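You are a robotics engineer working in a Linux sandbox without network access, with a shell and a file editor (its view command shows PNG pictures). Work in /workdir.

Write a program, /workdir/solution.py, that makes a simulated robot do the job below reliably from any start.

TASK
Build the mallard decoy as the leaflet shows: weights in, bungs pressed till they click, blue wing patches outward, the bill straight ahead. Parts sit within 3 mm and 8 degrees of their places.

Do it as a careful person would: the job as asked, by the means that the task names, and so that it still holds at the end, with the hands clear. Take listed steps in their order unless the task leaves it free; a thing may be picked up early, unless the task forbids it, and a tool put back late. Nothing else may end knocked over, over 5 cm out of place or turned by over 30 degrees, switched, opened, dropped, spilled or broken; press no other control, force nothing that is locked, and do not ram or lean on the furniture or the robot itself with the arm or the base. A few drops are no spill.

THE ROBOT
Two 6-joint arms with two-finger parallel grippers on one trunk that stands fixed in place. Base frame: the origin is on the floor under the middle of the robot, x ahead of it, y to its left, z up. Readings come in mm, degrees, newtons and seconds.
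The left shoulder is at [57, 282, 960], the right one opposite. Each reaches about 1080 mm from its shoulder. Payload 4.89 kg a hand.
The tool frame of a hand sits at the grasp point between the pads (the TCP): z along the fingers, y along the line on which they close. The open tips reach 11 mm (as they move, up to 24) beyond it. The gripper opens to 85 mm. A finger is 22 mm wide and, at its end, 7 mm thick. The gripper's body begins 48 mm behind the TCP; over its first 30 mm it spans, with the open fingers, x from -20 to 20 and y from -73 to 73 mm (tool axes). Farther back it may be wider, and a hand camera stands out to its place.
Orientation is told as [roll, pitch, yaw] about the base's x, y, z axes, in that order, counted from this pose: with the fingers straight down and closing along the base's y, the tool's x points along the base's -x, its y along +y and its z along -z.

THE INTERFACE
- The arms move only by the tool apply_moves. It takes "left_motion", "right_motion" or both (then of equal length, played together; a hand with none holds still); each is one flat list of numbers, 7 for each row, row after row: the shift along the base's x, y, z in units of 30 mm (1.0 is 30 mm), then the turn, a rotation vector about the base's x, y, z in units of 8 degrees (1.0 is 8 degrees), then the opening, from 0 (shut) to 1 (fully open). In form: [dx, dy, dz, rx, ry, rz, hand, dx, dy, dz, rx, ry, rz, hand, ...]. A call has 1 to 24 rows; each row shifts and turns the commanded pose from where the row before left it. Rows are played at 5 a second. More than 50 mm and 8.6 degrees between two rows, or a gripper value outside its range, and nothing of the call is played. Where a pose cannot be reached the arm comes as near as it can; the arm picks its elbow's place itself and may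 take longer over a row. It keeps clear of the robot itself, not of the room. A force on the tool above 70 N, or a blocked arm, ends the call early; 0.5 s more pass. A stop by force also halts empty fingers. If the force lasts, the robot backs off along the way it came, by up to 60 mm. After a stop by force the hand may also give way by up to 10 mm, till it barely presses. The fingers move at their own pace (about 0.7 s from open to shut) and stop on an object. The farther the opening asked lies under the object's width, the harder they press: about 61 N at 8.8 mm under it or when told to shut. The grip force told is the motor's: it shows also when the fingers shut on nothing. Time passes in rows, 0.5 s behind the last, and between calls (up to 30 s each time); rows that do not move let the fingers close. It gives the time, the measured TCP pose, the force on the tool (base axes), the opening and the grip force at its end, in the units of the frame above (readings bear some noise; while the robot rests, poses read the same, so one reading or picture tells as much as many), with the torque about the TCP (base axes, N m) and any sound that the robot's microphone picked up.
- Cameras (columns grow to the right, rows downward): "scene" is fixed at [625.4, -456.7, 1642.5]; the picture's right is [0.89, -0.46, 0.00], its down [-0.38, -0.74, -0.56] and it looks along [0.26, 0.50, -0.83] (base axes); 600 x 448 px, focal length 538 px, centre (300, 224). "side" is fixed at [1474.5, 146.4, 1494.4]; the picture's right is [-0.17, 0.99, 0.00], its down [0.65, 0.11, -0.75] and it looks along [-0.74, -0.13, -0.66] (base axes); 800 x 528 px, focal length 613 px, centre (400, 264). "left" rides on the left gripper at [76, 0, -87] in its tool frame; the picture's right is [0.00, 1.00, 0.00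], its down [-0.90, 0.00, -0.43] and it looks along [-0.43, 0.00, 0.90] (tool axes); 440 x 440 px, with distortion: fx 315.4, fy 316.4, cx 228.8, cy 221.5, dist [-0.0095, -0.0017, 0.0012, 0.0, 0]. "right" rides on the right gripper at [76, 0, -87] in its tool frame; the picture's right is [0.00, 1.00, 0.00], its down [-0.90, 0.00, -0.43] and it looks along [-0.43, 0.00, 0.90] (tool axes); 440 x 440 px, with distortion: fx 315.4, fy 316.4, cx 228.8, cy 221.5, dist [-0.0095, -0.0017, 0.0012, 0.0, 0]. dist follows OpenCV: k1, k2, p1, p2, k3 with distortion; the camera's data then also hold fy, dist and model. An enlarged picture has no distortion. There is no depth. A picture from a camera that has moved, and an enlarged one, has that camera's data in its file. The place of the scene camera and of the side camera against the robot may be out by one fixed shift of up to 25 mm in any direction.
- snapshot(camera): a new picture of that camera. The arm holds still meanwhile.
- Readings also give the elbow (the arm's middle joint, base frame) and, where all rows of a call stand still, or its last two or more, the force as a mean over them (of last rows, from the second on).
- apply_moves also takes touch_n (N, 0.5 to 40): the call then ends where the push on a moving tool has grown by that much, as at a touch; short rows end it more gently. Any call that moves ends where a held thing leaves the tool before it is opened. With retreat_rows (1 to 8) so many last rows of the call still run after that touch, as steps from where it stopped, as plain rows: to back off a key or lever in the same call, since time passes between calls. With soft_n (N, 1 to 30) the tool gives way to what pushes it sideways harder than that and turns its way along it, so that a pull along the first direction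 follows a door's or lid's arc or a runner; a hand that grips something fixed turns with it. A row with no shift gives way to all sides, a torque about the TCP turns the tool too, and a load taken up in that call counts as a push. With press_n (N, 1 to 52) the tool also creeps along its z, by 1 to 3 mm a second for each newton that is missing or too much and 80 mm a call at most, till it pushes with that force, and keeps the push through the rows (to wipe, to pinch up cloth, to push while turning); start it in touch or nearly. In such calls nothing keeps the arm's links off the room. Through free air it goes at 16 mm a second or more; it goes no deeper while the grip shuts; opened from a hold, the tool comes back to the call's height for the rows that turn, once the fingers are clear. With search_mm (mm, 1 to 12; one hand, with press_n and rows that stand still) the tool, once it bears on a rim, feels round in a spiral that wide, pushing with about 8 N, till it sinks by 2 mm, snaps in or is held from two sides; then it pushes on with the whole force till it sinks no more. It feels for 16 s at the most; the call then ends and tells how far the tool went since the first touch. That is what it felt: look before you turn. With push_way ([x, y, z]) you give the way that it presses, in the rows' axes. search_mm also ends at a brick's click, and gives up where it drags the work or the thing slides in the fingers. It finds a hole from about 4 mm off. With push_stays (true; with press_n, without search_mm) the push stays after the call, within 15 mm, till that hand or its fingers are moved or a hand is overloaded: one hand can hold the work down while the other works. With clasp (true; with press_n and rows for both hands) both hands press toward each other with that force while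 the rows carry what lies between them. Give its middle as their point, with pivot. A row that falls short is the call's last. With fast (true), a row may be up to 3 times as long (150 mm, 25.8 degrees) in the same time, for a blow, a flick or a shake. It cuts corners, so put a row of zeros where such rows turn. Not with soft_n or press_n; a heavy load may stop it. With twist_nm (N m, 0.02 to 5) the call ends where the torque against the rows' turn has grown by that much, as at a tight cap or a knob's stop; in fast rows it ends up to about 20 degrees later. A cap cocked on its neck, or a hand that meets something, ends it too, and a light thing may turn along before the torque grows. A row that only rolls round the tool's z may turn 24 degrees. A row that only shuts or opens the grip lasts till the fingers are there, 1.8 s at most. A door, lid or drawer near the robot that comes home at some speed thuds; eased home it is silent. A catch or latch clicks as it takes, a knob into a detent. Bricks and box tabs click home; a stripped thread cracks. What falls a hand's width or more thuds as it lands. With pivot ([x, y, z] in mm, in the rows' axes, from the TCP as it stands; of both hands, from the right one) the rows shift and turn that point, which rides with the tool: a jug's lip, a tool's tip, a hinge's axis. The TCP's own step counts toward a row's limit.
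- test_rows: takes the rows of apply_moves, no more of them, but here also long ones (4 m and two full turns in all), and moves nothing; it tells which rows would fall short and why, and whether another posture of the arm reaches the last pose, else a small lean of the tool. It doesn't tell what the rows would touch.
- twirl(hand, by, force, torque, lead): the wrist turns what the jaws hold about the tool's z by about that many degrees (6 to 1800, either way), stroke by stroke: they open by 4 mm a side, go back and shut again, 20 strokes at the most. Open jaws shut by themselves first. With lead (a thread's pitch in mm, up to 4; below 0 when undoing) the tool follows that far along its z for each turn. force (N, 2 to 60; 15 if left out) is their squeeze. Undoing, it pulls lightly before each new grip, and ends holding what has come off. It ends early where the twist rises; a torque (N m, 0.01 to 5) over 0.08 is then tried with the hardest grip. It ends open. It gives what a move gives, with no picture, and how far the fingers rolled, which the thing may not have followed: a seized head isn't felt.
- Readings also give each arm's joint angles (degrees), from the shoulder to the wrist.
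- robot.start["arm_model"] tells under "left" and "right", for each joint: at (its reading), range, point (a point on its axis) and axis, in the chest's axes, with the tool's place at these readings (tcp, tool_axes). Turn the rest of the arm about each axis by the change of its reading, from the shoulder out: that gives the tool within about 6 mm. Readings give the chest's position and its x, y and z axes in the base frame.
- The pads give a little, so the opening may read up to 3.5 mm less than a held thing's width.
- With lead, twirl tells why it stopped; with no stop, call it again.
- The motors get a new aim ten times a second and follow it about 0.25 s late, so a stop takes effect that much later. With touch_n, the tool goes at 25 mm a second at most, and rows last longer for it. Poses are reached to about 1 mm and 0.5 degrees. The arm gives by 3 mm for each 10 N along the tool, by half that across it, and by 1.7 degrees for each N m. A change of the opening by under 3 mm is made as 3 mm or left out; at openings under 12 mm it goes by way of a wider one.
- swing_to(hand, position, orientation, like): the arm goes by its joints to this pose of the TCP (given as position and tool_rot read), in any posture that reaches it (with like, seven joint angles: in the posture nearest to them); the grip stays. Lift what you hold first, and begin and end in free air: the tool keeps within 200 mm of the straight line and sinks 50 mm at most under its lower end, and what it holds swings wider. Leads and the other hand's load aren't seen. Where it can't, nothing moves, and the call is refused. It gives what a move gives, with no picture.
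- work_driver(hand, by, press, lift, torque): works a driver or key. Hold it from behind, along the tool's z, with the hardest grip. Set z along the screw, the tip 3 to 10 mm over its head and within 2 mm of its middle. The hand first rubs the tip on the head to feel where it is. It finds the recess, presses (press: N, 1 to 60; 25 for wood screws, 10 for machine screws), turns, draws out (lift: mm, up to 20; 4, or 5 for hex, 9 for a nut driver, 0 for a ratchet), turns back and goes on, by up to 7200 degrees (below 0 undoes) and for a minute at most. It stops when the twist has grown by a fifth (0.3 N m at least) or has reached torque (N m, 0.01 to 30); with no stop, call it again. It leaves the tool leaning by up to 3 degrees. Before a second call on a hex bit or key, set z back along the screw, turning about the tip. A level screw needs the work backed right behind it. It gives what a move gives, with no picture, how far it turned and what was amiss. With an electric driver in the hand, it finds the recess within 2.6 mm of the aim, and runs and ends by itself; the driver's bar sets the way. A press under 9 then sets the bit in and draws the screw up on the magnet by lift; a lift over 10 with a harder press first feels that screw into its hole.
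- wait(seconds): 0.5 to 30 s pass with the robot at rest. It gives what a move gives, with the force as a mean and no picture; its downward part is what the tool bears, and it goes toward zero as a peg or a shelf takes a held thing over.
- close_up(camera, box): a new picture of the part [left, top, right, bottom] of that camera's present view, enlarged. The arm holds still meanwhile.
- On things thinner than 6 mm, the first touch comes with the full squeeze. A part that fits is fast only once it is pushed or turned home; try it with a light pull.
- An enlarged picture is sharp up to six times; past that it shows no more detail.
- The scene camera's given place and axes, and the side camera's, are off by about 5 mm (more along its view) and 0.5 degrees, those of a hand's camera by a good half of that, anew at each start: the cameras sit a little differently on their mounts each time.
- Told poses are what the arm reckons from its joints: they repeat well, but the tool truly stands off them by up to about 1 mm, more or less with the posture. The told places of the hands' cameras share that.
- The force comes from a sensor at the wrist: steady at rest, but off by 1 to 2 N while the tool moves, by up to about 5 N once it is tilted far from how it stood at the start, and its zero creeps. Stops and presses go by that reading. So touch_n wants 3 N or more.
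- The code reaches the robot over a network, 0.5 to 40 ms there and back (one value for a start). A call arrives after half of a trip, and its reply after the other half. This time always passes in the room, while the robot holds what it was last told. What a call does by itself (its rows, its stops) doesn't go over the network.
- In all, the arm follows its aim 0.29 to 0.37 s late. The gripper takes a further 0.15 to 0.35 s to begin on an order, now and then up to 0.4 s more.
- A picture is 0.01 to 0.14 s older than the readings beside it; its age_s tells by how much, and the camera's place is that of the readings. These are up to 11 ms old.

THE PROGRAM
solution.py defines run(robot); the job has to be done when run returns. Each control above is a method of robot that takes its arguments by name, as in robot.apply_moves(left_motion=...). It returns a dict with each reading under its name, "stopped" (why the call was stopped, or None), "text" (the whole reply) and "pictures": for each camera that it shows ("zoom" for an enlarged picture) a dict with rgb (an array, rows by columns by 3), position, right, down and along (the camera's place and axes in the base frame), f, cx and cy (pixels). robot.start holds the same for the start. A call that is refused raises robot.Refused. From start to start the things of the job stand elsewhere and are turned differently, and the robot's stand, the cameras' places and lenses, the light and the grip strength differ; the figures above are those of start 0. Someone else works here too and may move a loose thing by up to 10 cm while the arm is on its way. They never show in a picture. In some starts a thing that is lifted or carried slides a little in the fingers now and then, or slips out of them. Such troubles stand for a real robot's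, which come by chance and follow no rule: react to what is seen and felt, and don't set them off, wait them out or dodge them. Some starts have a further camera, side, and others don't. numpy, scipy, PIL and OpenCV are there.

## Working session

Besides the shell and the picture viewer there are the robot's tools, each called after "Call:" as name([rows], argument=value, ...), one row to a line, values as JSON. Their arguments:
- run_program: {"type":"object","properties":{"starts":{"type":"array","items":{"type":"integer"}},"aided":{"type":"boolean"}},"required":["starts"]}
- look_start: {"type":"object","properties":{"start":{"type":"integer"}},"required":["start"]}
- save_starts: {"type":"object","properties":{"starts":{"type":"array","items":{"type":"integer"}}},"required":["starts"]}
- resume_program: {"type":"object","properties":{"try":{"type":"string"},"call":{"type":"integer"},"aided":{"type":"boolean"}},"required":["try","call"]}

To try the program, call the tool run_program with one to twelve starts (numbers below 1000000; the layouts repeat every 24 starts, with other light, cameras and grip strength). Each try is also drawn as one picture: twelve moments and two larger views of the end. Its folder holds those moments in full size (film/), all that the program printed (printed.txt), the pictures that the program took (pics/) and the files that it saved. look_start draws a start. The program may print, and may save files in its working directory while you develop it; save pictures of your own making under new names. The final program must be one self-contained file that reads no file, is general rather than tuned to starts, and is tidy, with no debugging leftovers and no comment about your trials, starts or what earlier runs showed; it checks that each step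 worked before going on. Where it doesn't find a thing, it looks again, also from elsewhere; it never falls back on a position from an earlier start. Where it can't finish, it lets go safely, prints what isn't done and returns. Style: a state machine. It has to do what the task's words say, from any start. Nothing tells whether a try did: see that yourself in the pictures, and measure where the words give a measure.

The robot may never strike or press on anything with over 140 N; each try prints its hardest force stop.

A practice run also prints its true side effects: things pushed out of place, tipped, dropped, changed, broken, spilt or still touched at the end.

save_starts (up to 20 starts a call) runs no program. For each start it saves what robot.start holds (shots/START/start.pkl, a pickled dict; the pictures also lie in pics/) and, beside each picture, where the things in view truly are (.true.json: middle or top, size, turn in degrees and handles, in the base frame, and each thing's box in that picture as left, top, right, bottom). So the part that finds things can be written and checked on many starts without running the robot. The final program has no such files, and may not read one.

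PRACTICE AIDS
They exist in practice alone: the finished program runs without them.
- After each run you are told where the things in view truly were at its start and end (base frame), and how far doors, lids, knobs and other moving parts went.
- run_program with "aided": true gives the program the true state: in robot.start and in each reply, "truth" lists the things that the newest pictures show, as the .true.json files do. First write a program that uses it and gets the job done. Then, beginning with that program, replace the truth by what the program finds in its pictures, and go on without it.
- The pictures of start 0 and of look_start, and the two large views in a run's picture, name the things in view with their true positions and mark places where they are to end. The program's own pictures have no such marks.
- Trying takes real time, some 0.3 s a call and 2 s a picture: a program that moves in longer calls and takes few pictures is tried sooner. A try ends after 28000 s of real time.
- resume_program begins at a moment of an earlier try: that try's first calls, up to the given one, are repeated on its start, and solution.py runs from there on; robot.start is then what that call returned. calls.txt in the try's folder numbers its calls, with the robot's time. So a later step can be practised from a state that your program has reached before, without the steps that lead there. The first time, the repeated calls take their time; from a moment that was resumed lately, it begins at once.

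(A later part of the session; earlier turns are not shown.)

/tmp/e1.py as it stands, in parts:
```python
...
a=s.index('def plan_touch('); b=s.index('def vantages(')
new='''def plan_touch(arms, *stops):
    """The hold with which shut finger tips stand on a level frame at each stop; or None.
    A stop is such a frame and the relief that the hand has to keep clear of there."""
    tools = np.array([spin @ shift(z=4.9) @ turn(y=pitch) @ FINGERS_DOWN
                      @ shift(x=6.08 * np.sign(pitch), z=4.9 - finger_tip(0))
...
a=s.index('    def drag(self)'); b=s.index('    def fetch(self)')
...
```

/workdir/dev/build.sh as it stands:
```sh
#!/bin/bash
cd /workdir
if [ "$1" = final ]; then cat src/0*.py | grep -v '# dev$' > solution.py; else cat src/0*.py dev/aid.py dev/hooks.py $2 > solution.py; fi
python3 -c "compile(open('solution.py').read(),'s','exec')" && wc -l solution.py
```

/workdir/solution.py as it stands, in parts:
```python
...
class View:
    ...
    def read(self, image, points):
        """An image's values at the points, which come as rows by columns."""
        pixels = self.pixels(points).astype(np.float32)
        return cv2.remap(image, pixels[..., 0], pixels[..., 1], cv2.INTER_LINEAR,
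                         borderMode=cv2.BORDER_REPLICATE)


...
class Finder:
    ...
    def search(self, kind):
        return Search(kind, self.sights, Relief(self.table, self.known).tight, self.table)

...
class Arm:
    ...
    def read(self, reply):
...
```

View /tmp/m.png

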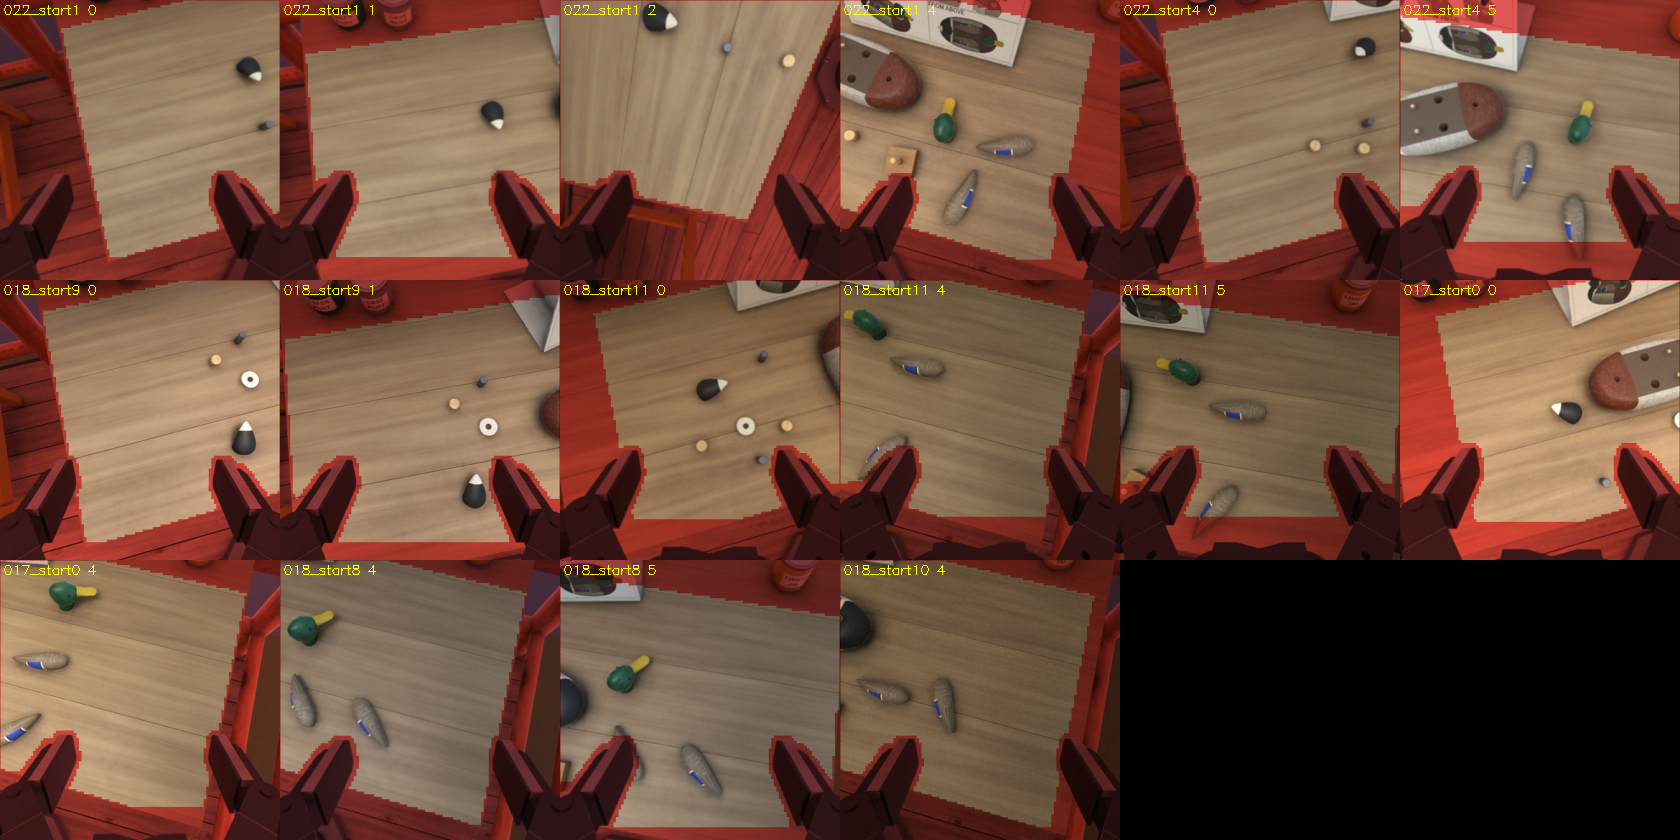

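```bash
cd /workdir; cat src/02_shapes.py src/03_vision.py; dev/build.sh final; awk 'length>120{print FILENAME": "FNR": "length}' solution.py | wc -l; python3 -m pyflakes solution.py 2>&1 | head
```

```text
# ---------------------------------------------------------------------------------- shapes
# A solid is a nearly convex stack of rings: an array of (rings, points in a ring, 3).

def smooth(rows, times=3):
    steps = np.arange((len(rows) - 1) * times + 1) / times
    return CubicSpline(np.arange(len(rows)), rows)(steps)


def around(count):
    angles = np.arange(count) * 2 * np.pi / count
    return np.cos(angles), np.sin(angles)


def loft(rows, count=64, power=1.0):
    """Level ellipses, each given as (z, front x, back x, half width)."""
    z, front, back, half = np.transpose(rows)[..., None]
    cos, sin = (np.sign(v) * np.abs(v) ** power for v in around(count))
    return vectors((front + back) / 2 + (front - back) / 2 * cos, half * sin, z)


def lathe(profile, x=0.0, y=0.0, count=40):
    """Level circles, each given as (radius, z)."""
    return loft([(z, r, -r, r) for r, z in profile], count) + (x, y, 0)


def rod(radius, length, chamfer):
    return lathe([(radius - chamfer, 0), (radius, chamfer), (radius, length - chamfer),
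                  (radius - chamfer, length)])


def prism(rows):
    """Level rectangles, each given as (z, least x, most x, least y, most y)."""
    return np.array([[(x0, y0, z), (x1, y0, z), (x1, y1, z), (x0, y1, z)]
                     for z, x0, x1, y0, y1 in rows], float)


def closed(ring):
    return np.r_[ring, ring[:1]]


def circle(radius, z, x=0.0, y=0.0):
    return closed(lathe([(radius, z)], x, y)[0])


def facets(solid):
    """The four corners of each facet, the two lids included."""
    lids = solid[[0, -1]].mean(1, keepdims=True) + 0 * solid[:1]
    rings = np.r_[lids[:1], solid, lids[1:]]
    beside = np.roll(rings, -1, 1)
    return np.stack([rings[:-1], beside[:-1], beside[1:], rings[1:]])


def outward(corners):
    normals = unit(np.cross(corners[2] - corners[0], corners[3] - corners[1]))
    middles = corners.mean(0)
    return normals * np.sign(np.sum(normals * (middles - middles.mean((0, 1)))))


def bounding_planes(solid):
    planes = ConvexHull(solid.reshape(-1, 3), qhull_options="QJ").equations
    return planes[np.unique(np.round(planes[:, :3] * 12), axis=0, return_index=True)[1]]


def screened(planes, eye, points, slack):
    """Which points a convex solid, shrunk by the slack, hides from the eye."""
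    rates = (points - eye) @ planes[:, :3].T
    cuts = -(planes[:, :3] @ eye + planes[:, 3] + slack) / np.where(rates == 0, 1e-12, rates)
    enters = np.where(rates < 0, cuts, 0).max(1)
    return enters < np.minimum(np.where(rates >= 0, cuts, 1).min(1), 1)


def skin(solid, spacing):
    """Evenly spread points on a solid, with their normals."""
    corners = facets(solid)
    points, normals = [], []
    for (a, b, c, d), normal in zip(corners.swapaxes(0, 1), outward(corners)):
        across, along = (int(max(norm(p, axis=1).max(), norm(q, axis=1).max()) / spacing * 1.5) + 2
                         for p, q in ((b - a, c - d), (d - a, c - b)))
        u = np.linspace(0, 1, across)[:, None, None, None]
        v = np.linspace(0, 1, along)[:, None, None]
        spread = (a + (b - a) * u) * (1 - v) + (d + (c - d) * u) * v
        points.append(spread.reshape(-1, 3))
        normals.append((normal + 0 * spread).reshape(-1, 3))
    points, normals = np.concatenate(points), np.concatenate(normals)
    keep = np.unique(np.round(points / spacing), axis=0, return_index=True)[1]
    return points[keep], normals[keep]


class Shape:
    """Solids with the creases and paint borders that show on them, and the mouths of their bores."""

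    def __init__(self, solids, lines=(), paint=None, slack=0.15, spacing=2.0, mouths=()):
        self.solids, self.lines, self.mouths = solids, list(lines), mouths
        self.slack, self.spacing = slack, spacing
        self.sizes = np.array([norm(np.ptp(each.reshape(-1, 3), axis=0)) for each in solids + self.lines])
        self.hulls = [bounding_planes(solid) for solid in solids]
        self.facets = [(corners.mean(0), outward(corners)) for corners in map(facets, solids)]
        skins = [skin(solid, spacing) for solid in solids]
        self.points, self.normals = (np.concatenate(each) for each in zip(*skins))
        self.colours = paint(*self.points.T) if paint else None
        self.middle = (self.points.min(0) + self.points.max(0)) / 2
        self.radius = norm(self.points - self.middle, axis=1).max()

    def encloses(self, points, margin):
        return np.any([np.max(points @ hull[:, :3].T + hull[:, 3], -1) < margin for hull in self.hulls], 0)

    def hides(self, eye, points, slack):
        hidden = np.any([screened(hull, eye, points, slack) for hull in self.hulls], 0)
        for middle, radius in self.mouths:
            crossing = eye + (points - eye) * (middle[2] - eye[2]) / (points[:, 2:] - eye[2])
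            hidden &= norm(crossing - middle, axis=1) > radius
        return hidden

    def edges(self, eye, pixel):
        """Points on the outlines and lines that the eye sees, with their directions.  They lie
        closer on small features."""
        pieces = []
        for solid, (middles, normals) in zip(self.solids, self.facets):
            facing = np.sum(normals * (eye - middles), -1) > 0
            rim = facing[1:] != facing[:-1]
            rib = (facing != np.roll(facing, 1, 1))[1:-1]
            pieces.append((np.r_[solid[rim], solid[:-1][rib]],
                           np.r_[np.roll(solid, -1, 1)[rim], solid[1:][rib]]))
        pieces += [(line[:-1], line[1:]) for line in self.lines]
        starts, ends = (np.concatenate(each) for each in zip(*pieces))
        owners = np.repeat(np.arange(len(pieces)), [len(piece[0]) for piece in pieces])
        spacing = np.maximum(np.minimum(self.sizes[owners] / 55, 2.5), 2.5 * pixel)
        steps = ends - starts
        lengths = norm(np.cross(steps, unit(starts - eye)), axis=1) / spacing + 1e-9
        total = np.cumsum(lengths)
        marks = np.arange(0.5, total[-1])
        which = np.searchsorted(total, marks)
        points = ends[which] - steps[which] * ((total[which] - marks) / lengths[which])[:, None]
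        seen = np.ones(len(points), bool)
        for index, hull in enumerate(self.hulls):
            seen &= (owners[which] == index) | ~screened(hull, eye, points, self.slack)
        return points[seen], steps[which][seen]


# Each part has its origin on its underside, in the socket or the axis that locates it, and its x
# toward the decoy's front.  The body has its origin on the table under its middle.

DECK = 60.9
BORES = ((15, 31), (15, -31))
WING_PEGS = ((-35, 27), (-35, -27))
NECK_X, TAIL_X = 87, -95
UNKNOWN, WHITE, BLACK, GREY, RED, GREEN, YELLOW, BLUE, BROWN, DARK_BROWN, PALE_WOOD, OAK = range(12)


def plain(colour):
    return lambda x, y, z: np.full(len(x), colour)


def body_shape():
    rows = [(0.9, 117.4, -116.85, 59.75), (8.9, 129.6, -129.5, 64.85), (18.9, 136.7, -137.2, 68.7),
            (30.9, 138.85, -139.8, 69.85), (42.9, 136.8, -137.3, 68.85), (53.9, 129.1, -128.35, 64.7),
            (DECK, 118.95, -117.45, 58.8)]
    hull = loft(smooth(rows), 72, 0.85)
    hull[..., 1] *= 1 + 0.045 * hull[..., 0] / 140
    pegs = [lathe([(4, DECK), (4, DECK + 7.05), (3.25, DECK + 7.8)], *at, 20) for at in WING_PEGS]
    pegs.append(prism([(DECK + z, TAIL_X - h, TAIL_X + h, -h, h)
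                       for z, h in ((0, 5.55), (9.2, 5.55), (10.2, 4.55))]))
    lines = [circle(9.38, DECK, *at) for at in BORES] + [circle(6.25, DECK, NECK_X)]
    lines += [vectors([-40, 50], y, DECK) for y in (48.95, -48.95)]
    for x, bow, half in ((-86, -2.65, 33), (-76, -2.8, 38), (56.45, 2.85, 46)):
        y = np.linspace(-half, half, 13)
        lines.append(vectors(x + bow * (y / 49) ** 2, y, DECK))

    def paint(x, y, z):
        return np.select([z > DECK + 1, x > 58, x < -87, x < -77, np.abs(y) > 49],
                         [PALE_WOOD, RED, BLACK, WHITE, WHITE], DARK_BROWN)

    return Shape([hull] + pegs, lines, paint, 0.3, 3, [(np.r_[at, DECK], 8.3) for at in BORES])


def wing_shape(side):
    """The left wing for side 1, the right one for side -1."""
    cos, sin = around(64)
    x = 65 * cos
    y = polyval(cos, (-0.63, 4.07, -4.32, 1.0)) + sin * polyval(cos, (18.96, 8.16, 1.5, 0.85, -2.29))
    dome = [(8.85, 1, 1, 0), (14.2, 0.971, 0.965, 0.57), (19.6, 0.842, 0.839, 4.15),
            (23.53, 0.646, 0.63, 9.24), (25.86, 0.419, 0.408, 14.2), (26.75, 0.229, 0.1, 13.2)]
    z, length, width, ahead = np.r_[[(0, 0.989, 0.983, 0)], smooth(dome, 2)].T[..., None]
    solid = vectors(x * length + ahead - 26.92, y * width - 0.33, z)

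    def patch_border(at):
        return 10.8 + 0.094 * at

    def bar(at):
        """A line across the patch, from the wing's foot to the patch's upper border."""
        cut = np.array([(at, np.interp(at, ring[32::-1, 0], ring[32::-1, 1]), ring[0, 2])
                        for ring in solid])
        top = np.interp(-patch_border(at), -cut[1:, 1], cut[1:, 2])
        return np.r_[cut[cut[:, 2] < top], [(at, patch_border(at), top)]]

    lines = [bar(at) for at in (-53.11, -49.84, -17.35, -13.86)]
    lines.append(np.array([bar(at)[-1] for at in np.linspace(-53.11, -13.86, 7)]))
    lines += [circle(12.6, 0), circle(4.6, 0, -50, -4)]

    def paint(x, y, z):
        outside = (y * side < patch_border(x)) | (x < -53.1) | (x > -13.9)
        socket = (z < 0.1) & (np.hypot(x, y) < 13)
        return np.select([socket, outside, (x < -49.8) | (x > -17.4)], [UNKNOWN, BROWN, WHITE], BLUE)

    return Shape([solid * (1, side, 1)], [line * (1, side, 1) for line in lines], paint, slack=0.6)


def tail_shape():
    rows = [(0, 17.45, -17.55, 24), (6, 17.35, -20.2, 24.95), (12, 17.55, -28.35, 24.45),
            (18, 15.2, -39, 21.95), (23, 6.6, -45.35, 17.7), (27, -3.55, -51.65, 12.45),
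            (29.5, -21.85, -52.8, 8.15), (31, -45.1, -53, 3.25)]
    angles = np.linspace(-np.pi / 2, np.pi / 2, 25)
    cos, sin = np.cos(angles), np.sin(angles)
    border = vectors(-34.94 + 2 * cos ** 2, 14.26 * sin, 22.18 + 9 * cos)
    socket = closed(prism([(0, -6, 6, -6, 6)])[0])

    def paint(x, y, z):
        return np.select([(z < 0.1) & (np.hypot(x, y) < 8), x < -34], [UNKNOWN, WHITE], BLACK)

    return Shape([loft(smooth(rows))], [border, socket], paint, 0.9)


def head_shape():
    skull = [(10, 13.5, -15.1, 15.05), (17, 23.3, -17.6, 17.85), (25, 34.2, -21.4, 21.4),
             (33, 40.2, -22.9, 22.2), (42, 40.4, -22.9, 21.3), (51, 35.2, -20.95, 17.95),
             (58, 25.85, -15.85, 12.95), (62, 16.4, -8.35, 7), (63.7, 7.6, 0.1, 0.3)]
    bill = [(36, 34.15, 11.25, 10.45), (47, 30.85, 11.1, 8.05), (58, 26.6, 11.5, 5),
            (68, 24.35, 11.75, 3.85), (75, 23.2, 11.2, 3.3), (80, 22.5, 7.95, 3.1),
            (82.25, 22.15, 4.4, 2.1), (82.95, 22.1, 1.65, 0.65)]
    x, z, wide, high = smooth(bill).T[..., None]
    cos, sin = around(32)
    eye = [(3.46 * np.cos(a), 45.93 + 3.46 * np.sin(a)) for a in np.radians([-80, -40, 0, 40, 80])]
    solids = [loft(smooth(skull)), lathe([(19.5, 0), (18.1, 9.7), (17, 22)]),
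              vectors(x, wide * cos, z + high * sin), lathe(eye, 20, 17.7, 12), lathe(eye, 20, -17.7, 12)]
    return Shape(solids, [circle(6.5, 0)], lambda x, y, z: np.where(x > 41, YELLOW, GREEN), 0.3)


def weight_shape():
    return Shape([rod(8.8, 30, 1.15)], [circle(7.6, 30), circle(7.6, 0)], plain(GREY), spacing=1.5)


def bung_shape():
    solids = [lathe([(12, 9), (12, 17.5), (10.5, 19)]), lathe([(8, 0), (9.1, 1.15), (9.1, 10)])]
    return Shape(solids, [circle(10.5, 19), circle(12, 17.5)], plain(PALE_WOOD), spacing=1.5)


def dowel_shape():
    lines = [circle(4.6, 50), circle(6, 48.6), circle(4.6, 0), circle(6, 1.4)]
    return Shape([rod(6, 50, 1.4)], lines, plain(PALE_WOOD), spacing=1.5)


def ring_shape():
    lines = [circle(radius, z) for radius in (19.5, 7.4) for z in (0, 9)] + [circle(20.5, 8)]
    return Shape([rod(20.5, 9, 1)], lines, lambda x, y, z: np.where(np.hypot(x, y) > 7, WHITE, DARK_BROWN))


def block_shape():
    solid = prism([(z, -30, 30, -30, 30) for z in (0, 20)])
    return Shape([solid], [closed(solid[1])], plain(OAK))


def leaflet_shape():
    def paint(x, y, z):
        return np.where((x < 0.52 * z - 94) & (z < 130), WHITE, UNKNOWN)

    return Shape([prism([(0, -95, 96, -210, 210), (265, 41, 44, -210, 210)])], (), paint, spacing=4)


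def finger_tip(opening):
    """How far the finger tips reach beyond the TCP."""
    shut = 1 - opening / 85
    return np.sqrt(57.15 ** 2 - (opening / 2 - 5.34) ** 2) - 31.99 - 0.51 * shut + 0.12 * shut ** 2


def pad_outline(opening):
    """The x and z of a finger pad's rim, from one upper corner round the tip to the other."""
    arc = np.radians(np.linspace(0, 90, 7))
    half = np.r_[[(10.98, -37.46)], np.c_[6.08 + 4.9 * np.cos(arc), 4.9 * np.sin(arc) - 4.9]]
    return np.r_[half, half[::-1] * (-1, 1)] + (0, finger_tip(opening))


def pads_shape(opening):
    """The edges of the finger pads that face the hand's camera, in the tool frame."""
    x, z = pad_outline(opening).T
    inner = opening / 2 + 0.14 - 0.17 * (1 - opening / 85)
    first = 3 if opening > 20 else 9
    lines = [vectors(x[first:], inner, z[first:]), vectors(x[3], [inner, inner + 6.62], z[3]),
             vectors(x[0], [inner + 1.56, inner + 6.62], z[0]), vectors(-x[0], [inner, inner + 3], z[0])]
    lines += [vectors(x[0], inner + depth, [z[0], z.max() - 4]) for depth in (1.56, 6.62)]
    palm = prism([(depth, -5, 5, -5, 5) for depth in (-200, -190)])
    return Shape([palm], [line * (1, side, 1) for line in lines for side in (1, -1)], spacing=10)


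@lru_cache(maxsize=None)
def hand_shape(opening, sweep=0):
    """The gripper in its tool frame, with the room that the fingers need to open by the sweep."""
    inner, outer, tip = opening / 2, (opening + sweep) / 2, finger_tip(opening)
    x, z = pad_outline(opening).T
    finger = [np.array([vectors(x, y, z) for y in (inner, outer + 6.7)]),
              prism([(depth, -7.5, 7.5, inner + 6, outer + 13.5) for depth in (tip - 41, tip - 6)]),
              prism([(tip - 38, -14, 14, inner, outer + 14), (tip - 45, -14, 14, inner - 1, outer + 28),
                     (tip - 49, -14, 14, inner - 2, outer + 32), (-72, -20, 20, 8, 73),
                     (-110, -20, 20, 8, 73)])]
    palm = [prism([(-48, -20, 20, -35, 35), (-78, -20, 20, -40, 40)]),
            lathe([(42, -78), (45, -200)], count=12),
            prism([(depth, -68, -38, -25, 25) for depth in (-88, -152)])]
    return Shape([solid * (1, side, 1) for solid in finger for side in (1, -1)] + palm, spacing=5)


CAMERA_HOUSING = Shape([np.array([vectors([58, 94, 110, 74], y, [-94, -77, -111, -129])
                                  for y in (-20, 20)])], spacing=5)


def hand_points(opening, sweep=0):
    return np.r_[hand_shape(round(opening), sweep).points, CAMERA_HOUSING.points]


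# ---------------------------------------------------------------------------------- measuring

NOMINAL_MOUNT = pose([[0, -0.9027, -0.4303], [1, 0, 0], [0, -0.4303, 0.9027]], (76.5, 0, -87))
DRAWS = np.random.default_rng(0).normal(size=(4000, 6)) * np.linspace(0, 1.3, 4000)[:, None] ** 0.3


class View:
    """An undistorted picture from a hand's camera, and what of the robot is in its way."""

    def __init__(self, picture, camera, in_the_way=()):
        self.image = cv2.GaussianBlur(picture["rgb"].astype(np.float32), (0, 0), 0.5)
        self.focal = picture["f"]
        self.centre = np.array([picture["cx"], picture["cy"]]) - 0.5
        self.camera, self.eye, self.in_the_way = camera, camera[:3, 3], list(in_the_way)

    def pixels(self, points):
        local = (points - self.eye) @ self.camera[:3, :3]
        return local[..., :2] / np.maximum(local[..., 2:], 1) * self.focal + self.centre

    def frames(self, points, border=3):
        pixels = self.pixels(points)
        return np.all((pixels > border) & (pixels < np.array(self.image.shape[1::-1]) - 1 - border), -1)

    def at_height(self, pixels, height):
        """The points at this height that the pixels show."""
        rays = vectors(*np.moveaxis((pixels - self.centre) / self.focal, -1, 0), 1) @ self.camera[:3, :3].T
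        return self.eye + rays * ((height - self.eye[2]) / np.minimum(rays[..., 2], -0.05))[..., None]

    def shows(self, points, others=(), border=3):
        """Which points lie in the picture and are hidden neither by the robot nor by the others."""
        shown = self.frames(points, border)
        for shape, where in self.in_the_way + list(others):
            back = inv(where)
            eye, local = moved(back, self.eye), moved(back, points)
            near = shown & (norm(np.cross(shape.middle - eye, unit(local - eye)), axis=1) < shape.radius + 2)
            if near.any():
                shown[near] = ~shape.hides(eye, local[near], slack=-0.8)
        return shown

    def read(self, image, points):
        """An image's values at the points, which come as rows by columns."""
        pixels = self.pixels(points).astype(np.float32)
        return cv2.remap(image, pixels[..., 0], pixels[..., 1], cv2.INTER_LINEAR,
                         borderMode=cv2.BORDER_REPLICATE)


class Scan:
    """The edges that a view shows across the outline expected of a shape."""

    def __init__(self, view, shape, where, pivot, reach, others):
        self.pixel = norm(moved(where, shape.middle) - view.eye) / view.focal
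        points, directions = shape.edges(moved(inv(where), view.eye), self.pixel)
        points, directions = moved(where, points), directions @ where[:3, :3].T
        shown = view.shows(points, others)
        self.points, rays = points[shown], unit(points[shown] - view.eye)
        across = unit(np.cross(rays, directions[shown]))
        lever = np.radians(np.cross(self.points - pivot[:3, 3], across))
        self.rates = np.c_[across @ pivot[:3, :3], lever @ pivot[:3, :3]]
        self.step = self.pixel / 2
        self.half = int(reach / self.step) + 6
        if not shown.any():
            return
        offsets = np.arange(-self.half - 2, self.half + 3)[:, None] * self.step
        lines = self.points[:, None] + across[:, None] * offsets
        along = np.cross(across, rays)[:, None] * self.pixel
        colours = sum(view.read(view.image, lines + k * along) for k in (-1.3, 0, 1.3)) / 3
        self.slope = norm(colours[:, 4:] - colours[:, :-4], axis=2)
        peaks = (self.slope >= np.roll(self.slope, 1, 1)) & (self.slope > np.roll(self.slope, -1, 1))
        peaks[:, [0, -1]] = False
        self.strength = np.maximum(self.slope - 0.7 * cv2.blur(self.slope, (13, 1)), 0) * peaks

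    def votes(self, steps, blur):
        """How much of the outline would lie on edges after each of the small steps."""
        width = max(blur / self.step, 1)
        spread = cv2.GaussianBlur(np.minimum(self.strength / 10, 1) ** 2, (int(width * 5) | 1, 1), width)
        spread = np.minimum(spread * width * 2.5, 1)
        spread -= 0.5 * spread.mean(1, keepdims=True)
        spread[:, [0, -1]] = 0
        columns = np.clip(np.rint(self.rates @ steps.T / self.step) + self.half, 0, 2 * self.half)
        return np.take_along_axis(spread, columns.astype(int), 1).sum(0)

    def nearest(self, blur):
        """For each point the offset to its likeliest edge, and the trust in that edge."""
        offsets = np.arange(-self.half, self.half + 1) * self.step
        liking = np.sqrt(self.strength) * np.exp(-0.5 * (offsets / max(blur, self.pixel)) ** 2)
        rows, best = np.arange(len(liking)), np.clip(liking.argmax(1), 1, 2 * self.half - 1)
        before, at, after = (self.slope[rows, best + k] for k in (-1, 0, 1))
        fraction = np.clip(0.5 * (before - after) / np.minimum(before - 2 * at + after, -1e-6), -1, 1)
        return offsets[best] + fraction * self.step, np.minimum(self.strength[rows, best] / 10, 1) ** 2


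@dataclass
class Fit:
    """A measured pose, the share of the visible outline that lies on edges, and its length."""
    pose: np.ndarray
    support: float = 0.0
    count: int = 0

    def trust(self):
        return self.support * min(self.count / 150, 1)


def fit_outline(sights, guess, doubt, pivot=None, others=()):
    """Fits a pose to (view, shape) pairs.

    The doubt tells how far the guess may be off along and about the axes of the pivot; those of the
    base, placed in the guess's origin, if there is none.
    """
    pivot = shift(*guess[:3, 3]) if pivot is None else pivot
    doubt = np.asarray(doubt, float) + 1e-3
    span = max(doubt[:3].max(), np.radians(doubt[3:].max()) * min(sights[0][1].radius, 80) * 0.7)
    change = np.zeros(6)

    def placed():
        return pivot @ twist(change) @ inv(pivot) @ guess

    def scans(reach):
        about = pivot @ shift(*change[:3])
        made = [Scan(view, shape, placed(), about, reach, others) for view, shape in sights]
        return [scan for scan in made if len(scan.points)]

    share = 1.0
    while share * span > 0.5:
        steps, found = DRAWS * doubt * share, scans(3 * share * span)
        if not found:
            return Fit(guess)
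        votes = sum(scan.votes(steps, max(share * span / 5, 0.25)) for scan in found)
        votes /= sum(len(scan.points) for scan in found)
        change += steps[np.argmax(votes - 0.006 * np.sum(((change + steps) / doubt) ** 2, 1))]
        share *= 0.45
    for blur in (0.8, 0.5, 0.35):
        found = scans(2.5 * blur)
        if not found:
            return Fit(guess)
        rates = np.concatenate([scan.rates for scan in found])
        offsets, trust = np.concatenate([scan.nearest(blur) for scan in found], 1)
        pixel = np.concatenate([np.full(len(scan.points), scan.pixel) for scan in found])
        noise, step = np.maximum(0.35 * blur, 0.4 * pixel), np.zeros(6)
        for _ in range(6):
            weights = trust / (1 + ((offsets - rates @ step) / noise) ** 2) ** 2 / (2.5 * noise) ** 2
            step = np.linalg.solve(rates.T @ (rates * weights[:, None]) + np.diag(doubt ** -2),
                                   rates.T @ (weights * offsets) - change / doubt ** 2)
        change += step
    on_edge = (trust > 0.15) & (np.abs(offsets - rates @ step) < np.maximum(0.3, 0.8 * pixel))
    return Fit(placed(), on_edge.mean(), len(on_edge))
2216 solution.py
12
python3.13: No module named pyflakes
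```

```bash
cd /workdir; cat > dev/lint.py <<'E'
import ast,re,collections
s=open('/workdir/solution.py').read(); t=ast.parse(s)
words=collections.Counter(re.findall(r'[A-Za-z_]\w*',s))
defs=set()
for n in ast.walk(t):
    if isinstance(n,(ast.FunctionDef,ast.ClassDef)): defs.add(n.name)
    elif isinstance(n,ast.Name) and isinstance(n.ctx,ast.Store): defs.add(n.id)
    elif isinstance(n,ast.Attribute) and isinstance(n.ctx,ast.Store): defs.add(n.attr)
    elif isinstance(n,ast.alias): defs.add(n.asname or n.name)
print('once:',[d for d in defs if words[d]<2])
for f in ast.walk(t):
    if isinstance(f,ast.FunctionDef):
        loads={n.id for n in ast.walk(f) if isinstance(n,ast.Name) and isinstance(n.ctx,ast.Load)}
        st={n.id for n in ast.walk(f) if isinstance(n,ast.Name) and isinstance(n.ctx,ast.Store)}|{a.arg for a in f.args.args}
        u=st-loads-{'_','self'}
        if u: print('unused in',f.name,u)
for i,l in enumerate(s.split('\n'),1):
    if len(l)>120: print(i,len(l),l)
print([l for l in s.split('\n') if re.search(r'\b(note|compare|traceback|dev)\b',l)])
E
python3 dev/lint.py
```

```text
once: ['examine', '__getitem__', 'seek_body', 'hand_over', 'give_up', '__lt__', 'carry', 'recover', 'check', 'align', 'survey', 'finish', 'fetch', 'peer', 'inspect']
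unused in paint {'y'}
736 121         fitted = [Thing(step.kind, self.body.pose @ where) for step, where in self.seated.items() if step not in without]
840 121         return np.array([np.clip((self.likelihood(TONES[colour][shaded::2]) - self.explained) / 2.5, -1, 1) * self.usable
892 122             facing = -np.einsum("nji,nj->ni", local[:, :3, :3], local[:, :3, 3]) @ normals.T - np.sum(points * normals, 1)
984 123     return where @ turn(z=np.degrees(np.arctan2(where[2, 1], where[2, 0]))) if kind.is_round and tilt(where) > 1 else where
1195 122         cost = (np.maximum(stretch - STRETCH + 30, 0) / 22) ** 2 + (np.maximum(np.abs(joints[..., 5]) - 150, 0) / 15) ** 2
1291 123                 picture, told = self.picture(self.box_around(moved(self.pose, middle + 28 * np.r_[np.eye(3), -np.eye(3)])))
1598 125         costs = np.where(between > 110, ((between - 135) / 25) ** 2, np.inf) + takers.costs + (slope(takers.tools) / 16) ** 2
1690 129     target, sides = thing.middle(), [turn(y=lean, z=side) @ turn(z=-side) for lean in (15, 28, 40) for side in range(0, 360, 30)]
1988 130         self.job, self.part = min(options, key=lambda option: option[0].cost - 300 * (option[1].middle()[2] > world.table + DECK))
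2020 123         fit = fit_outline([(view, part.kind.shape)], part.pose, (5, 5, 1.5, 0.2, 0.2, spin), shift(*part.middle()), others)
2046 123             return {Errand.SET_DOWN: State.SET_DOWN, Errand.HAND_OVER: State.HAND_OVER}.get(self.job.errand, State.GIVE_UP)
2066 128         fit = polished(views, part.kind.shape, part, (1.5, 1.5, 1.5, 1, 1, 1), [(hand_shape(round(giver.opening)), giver.pose)])
[]
```

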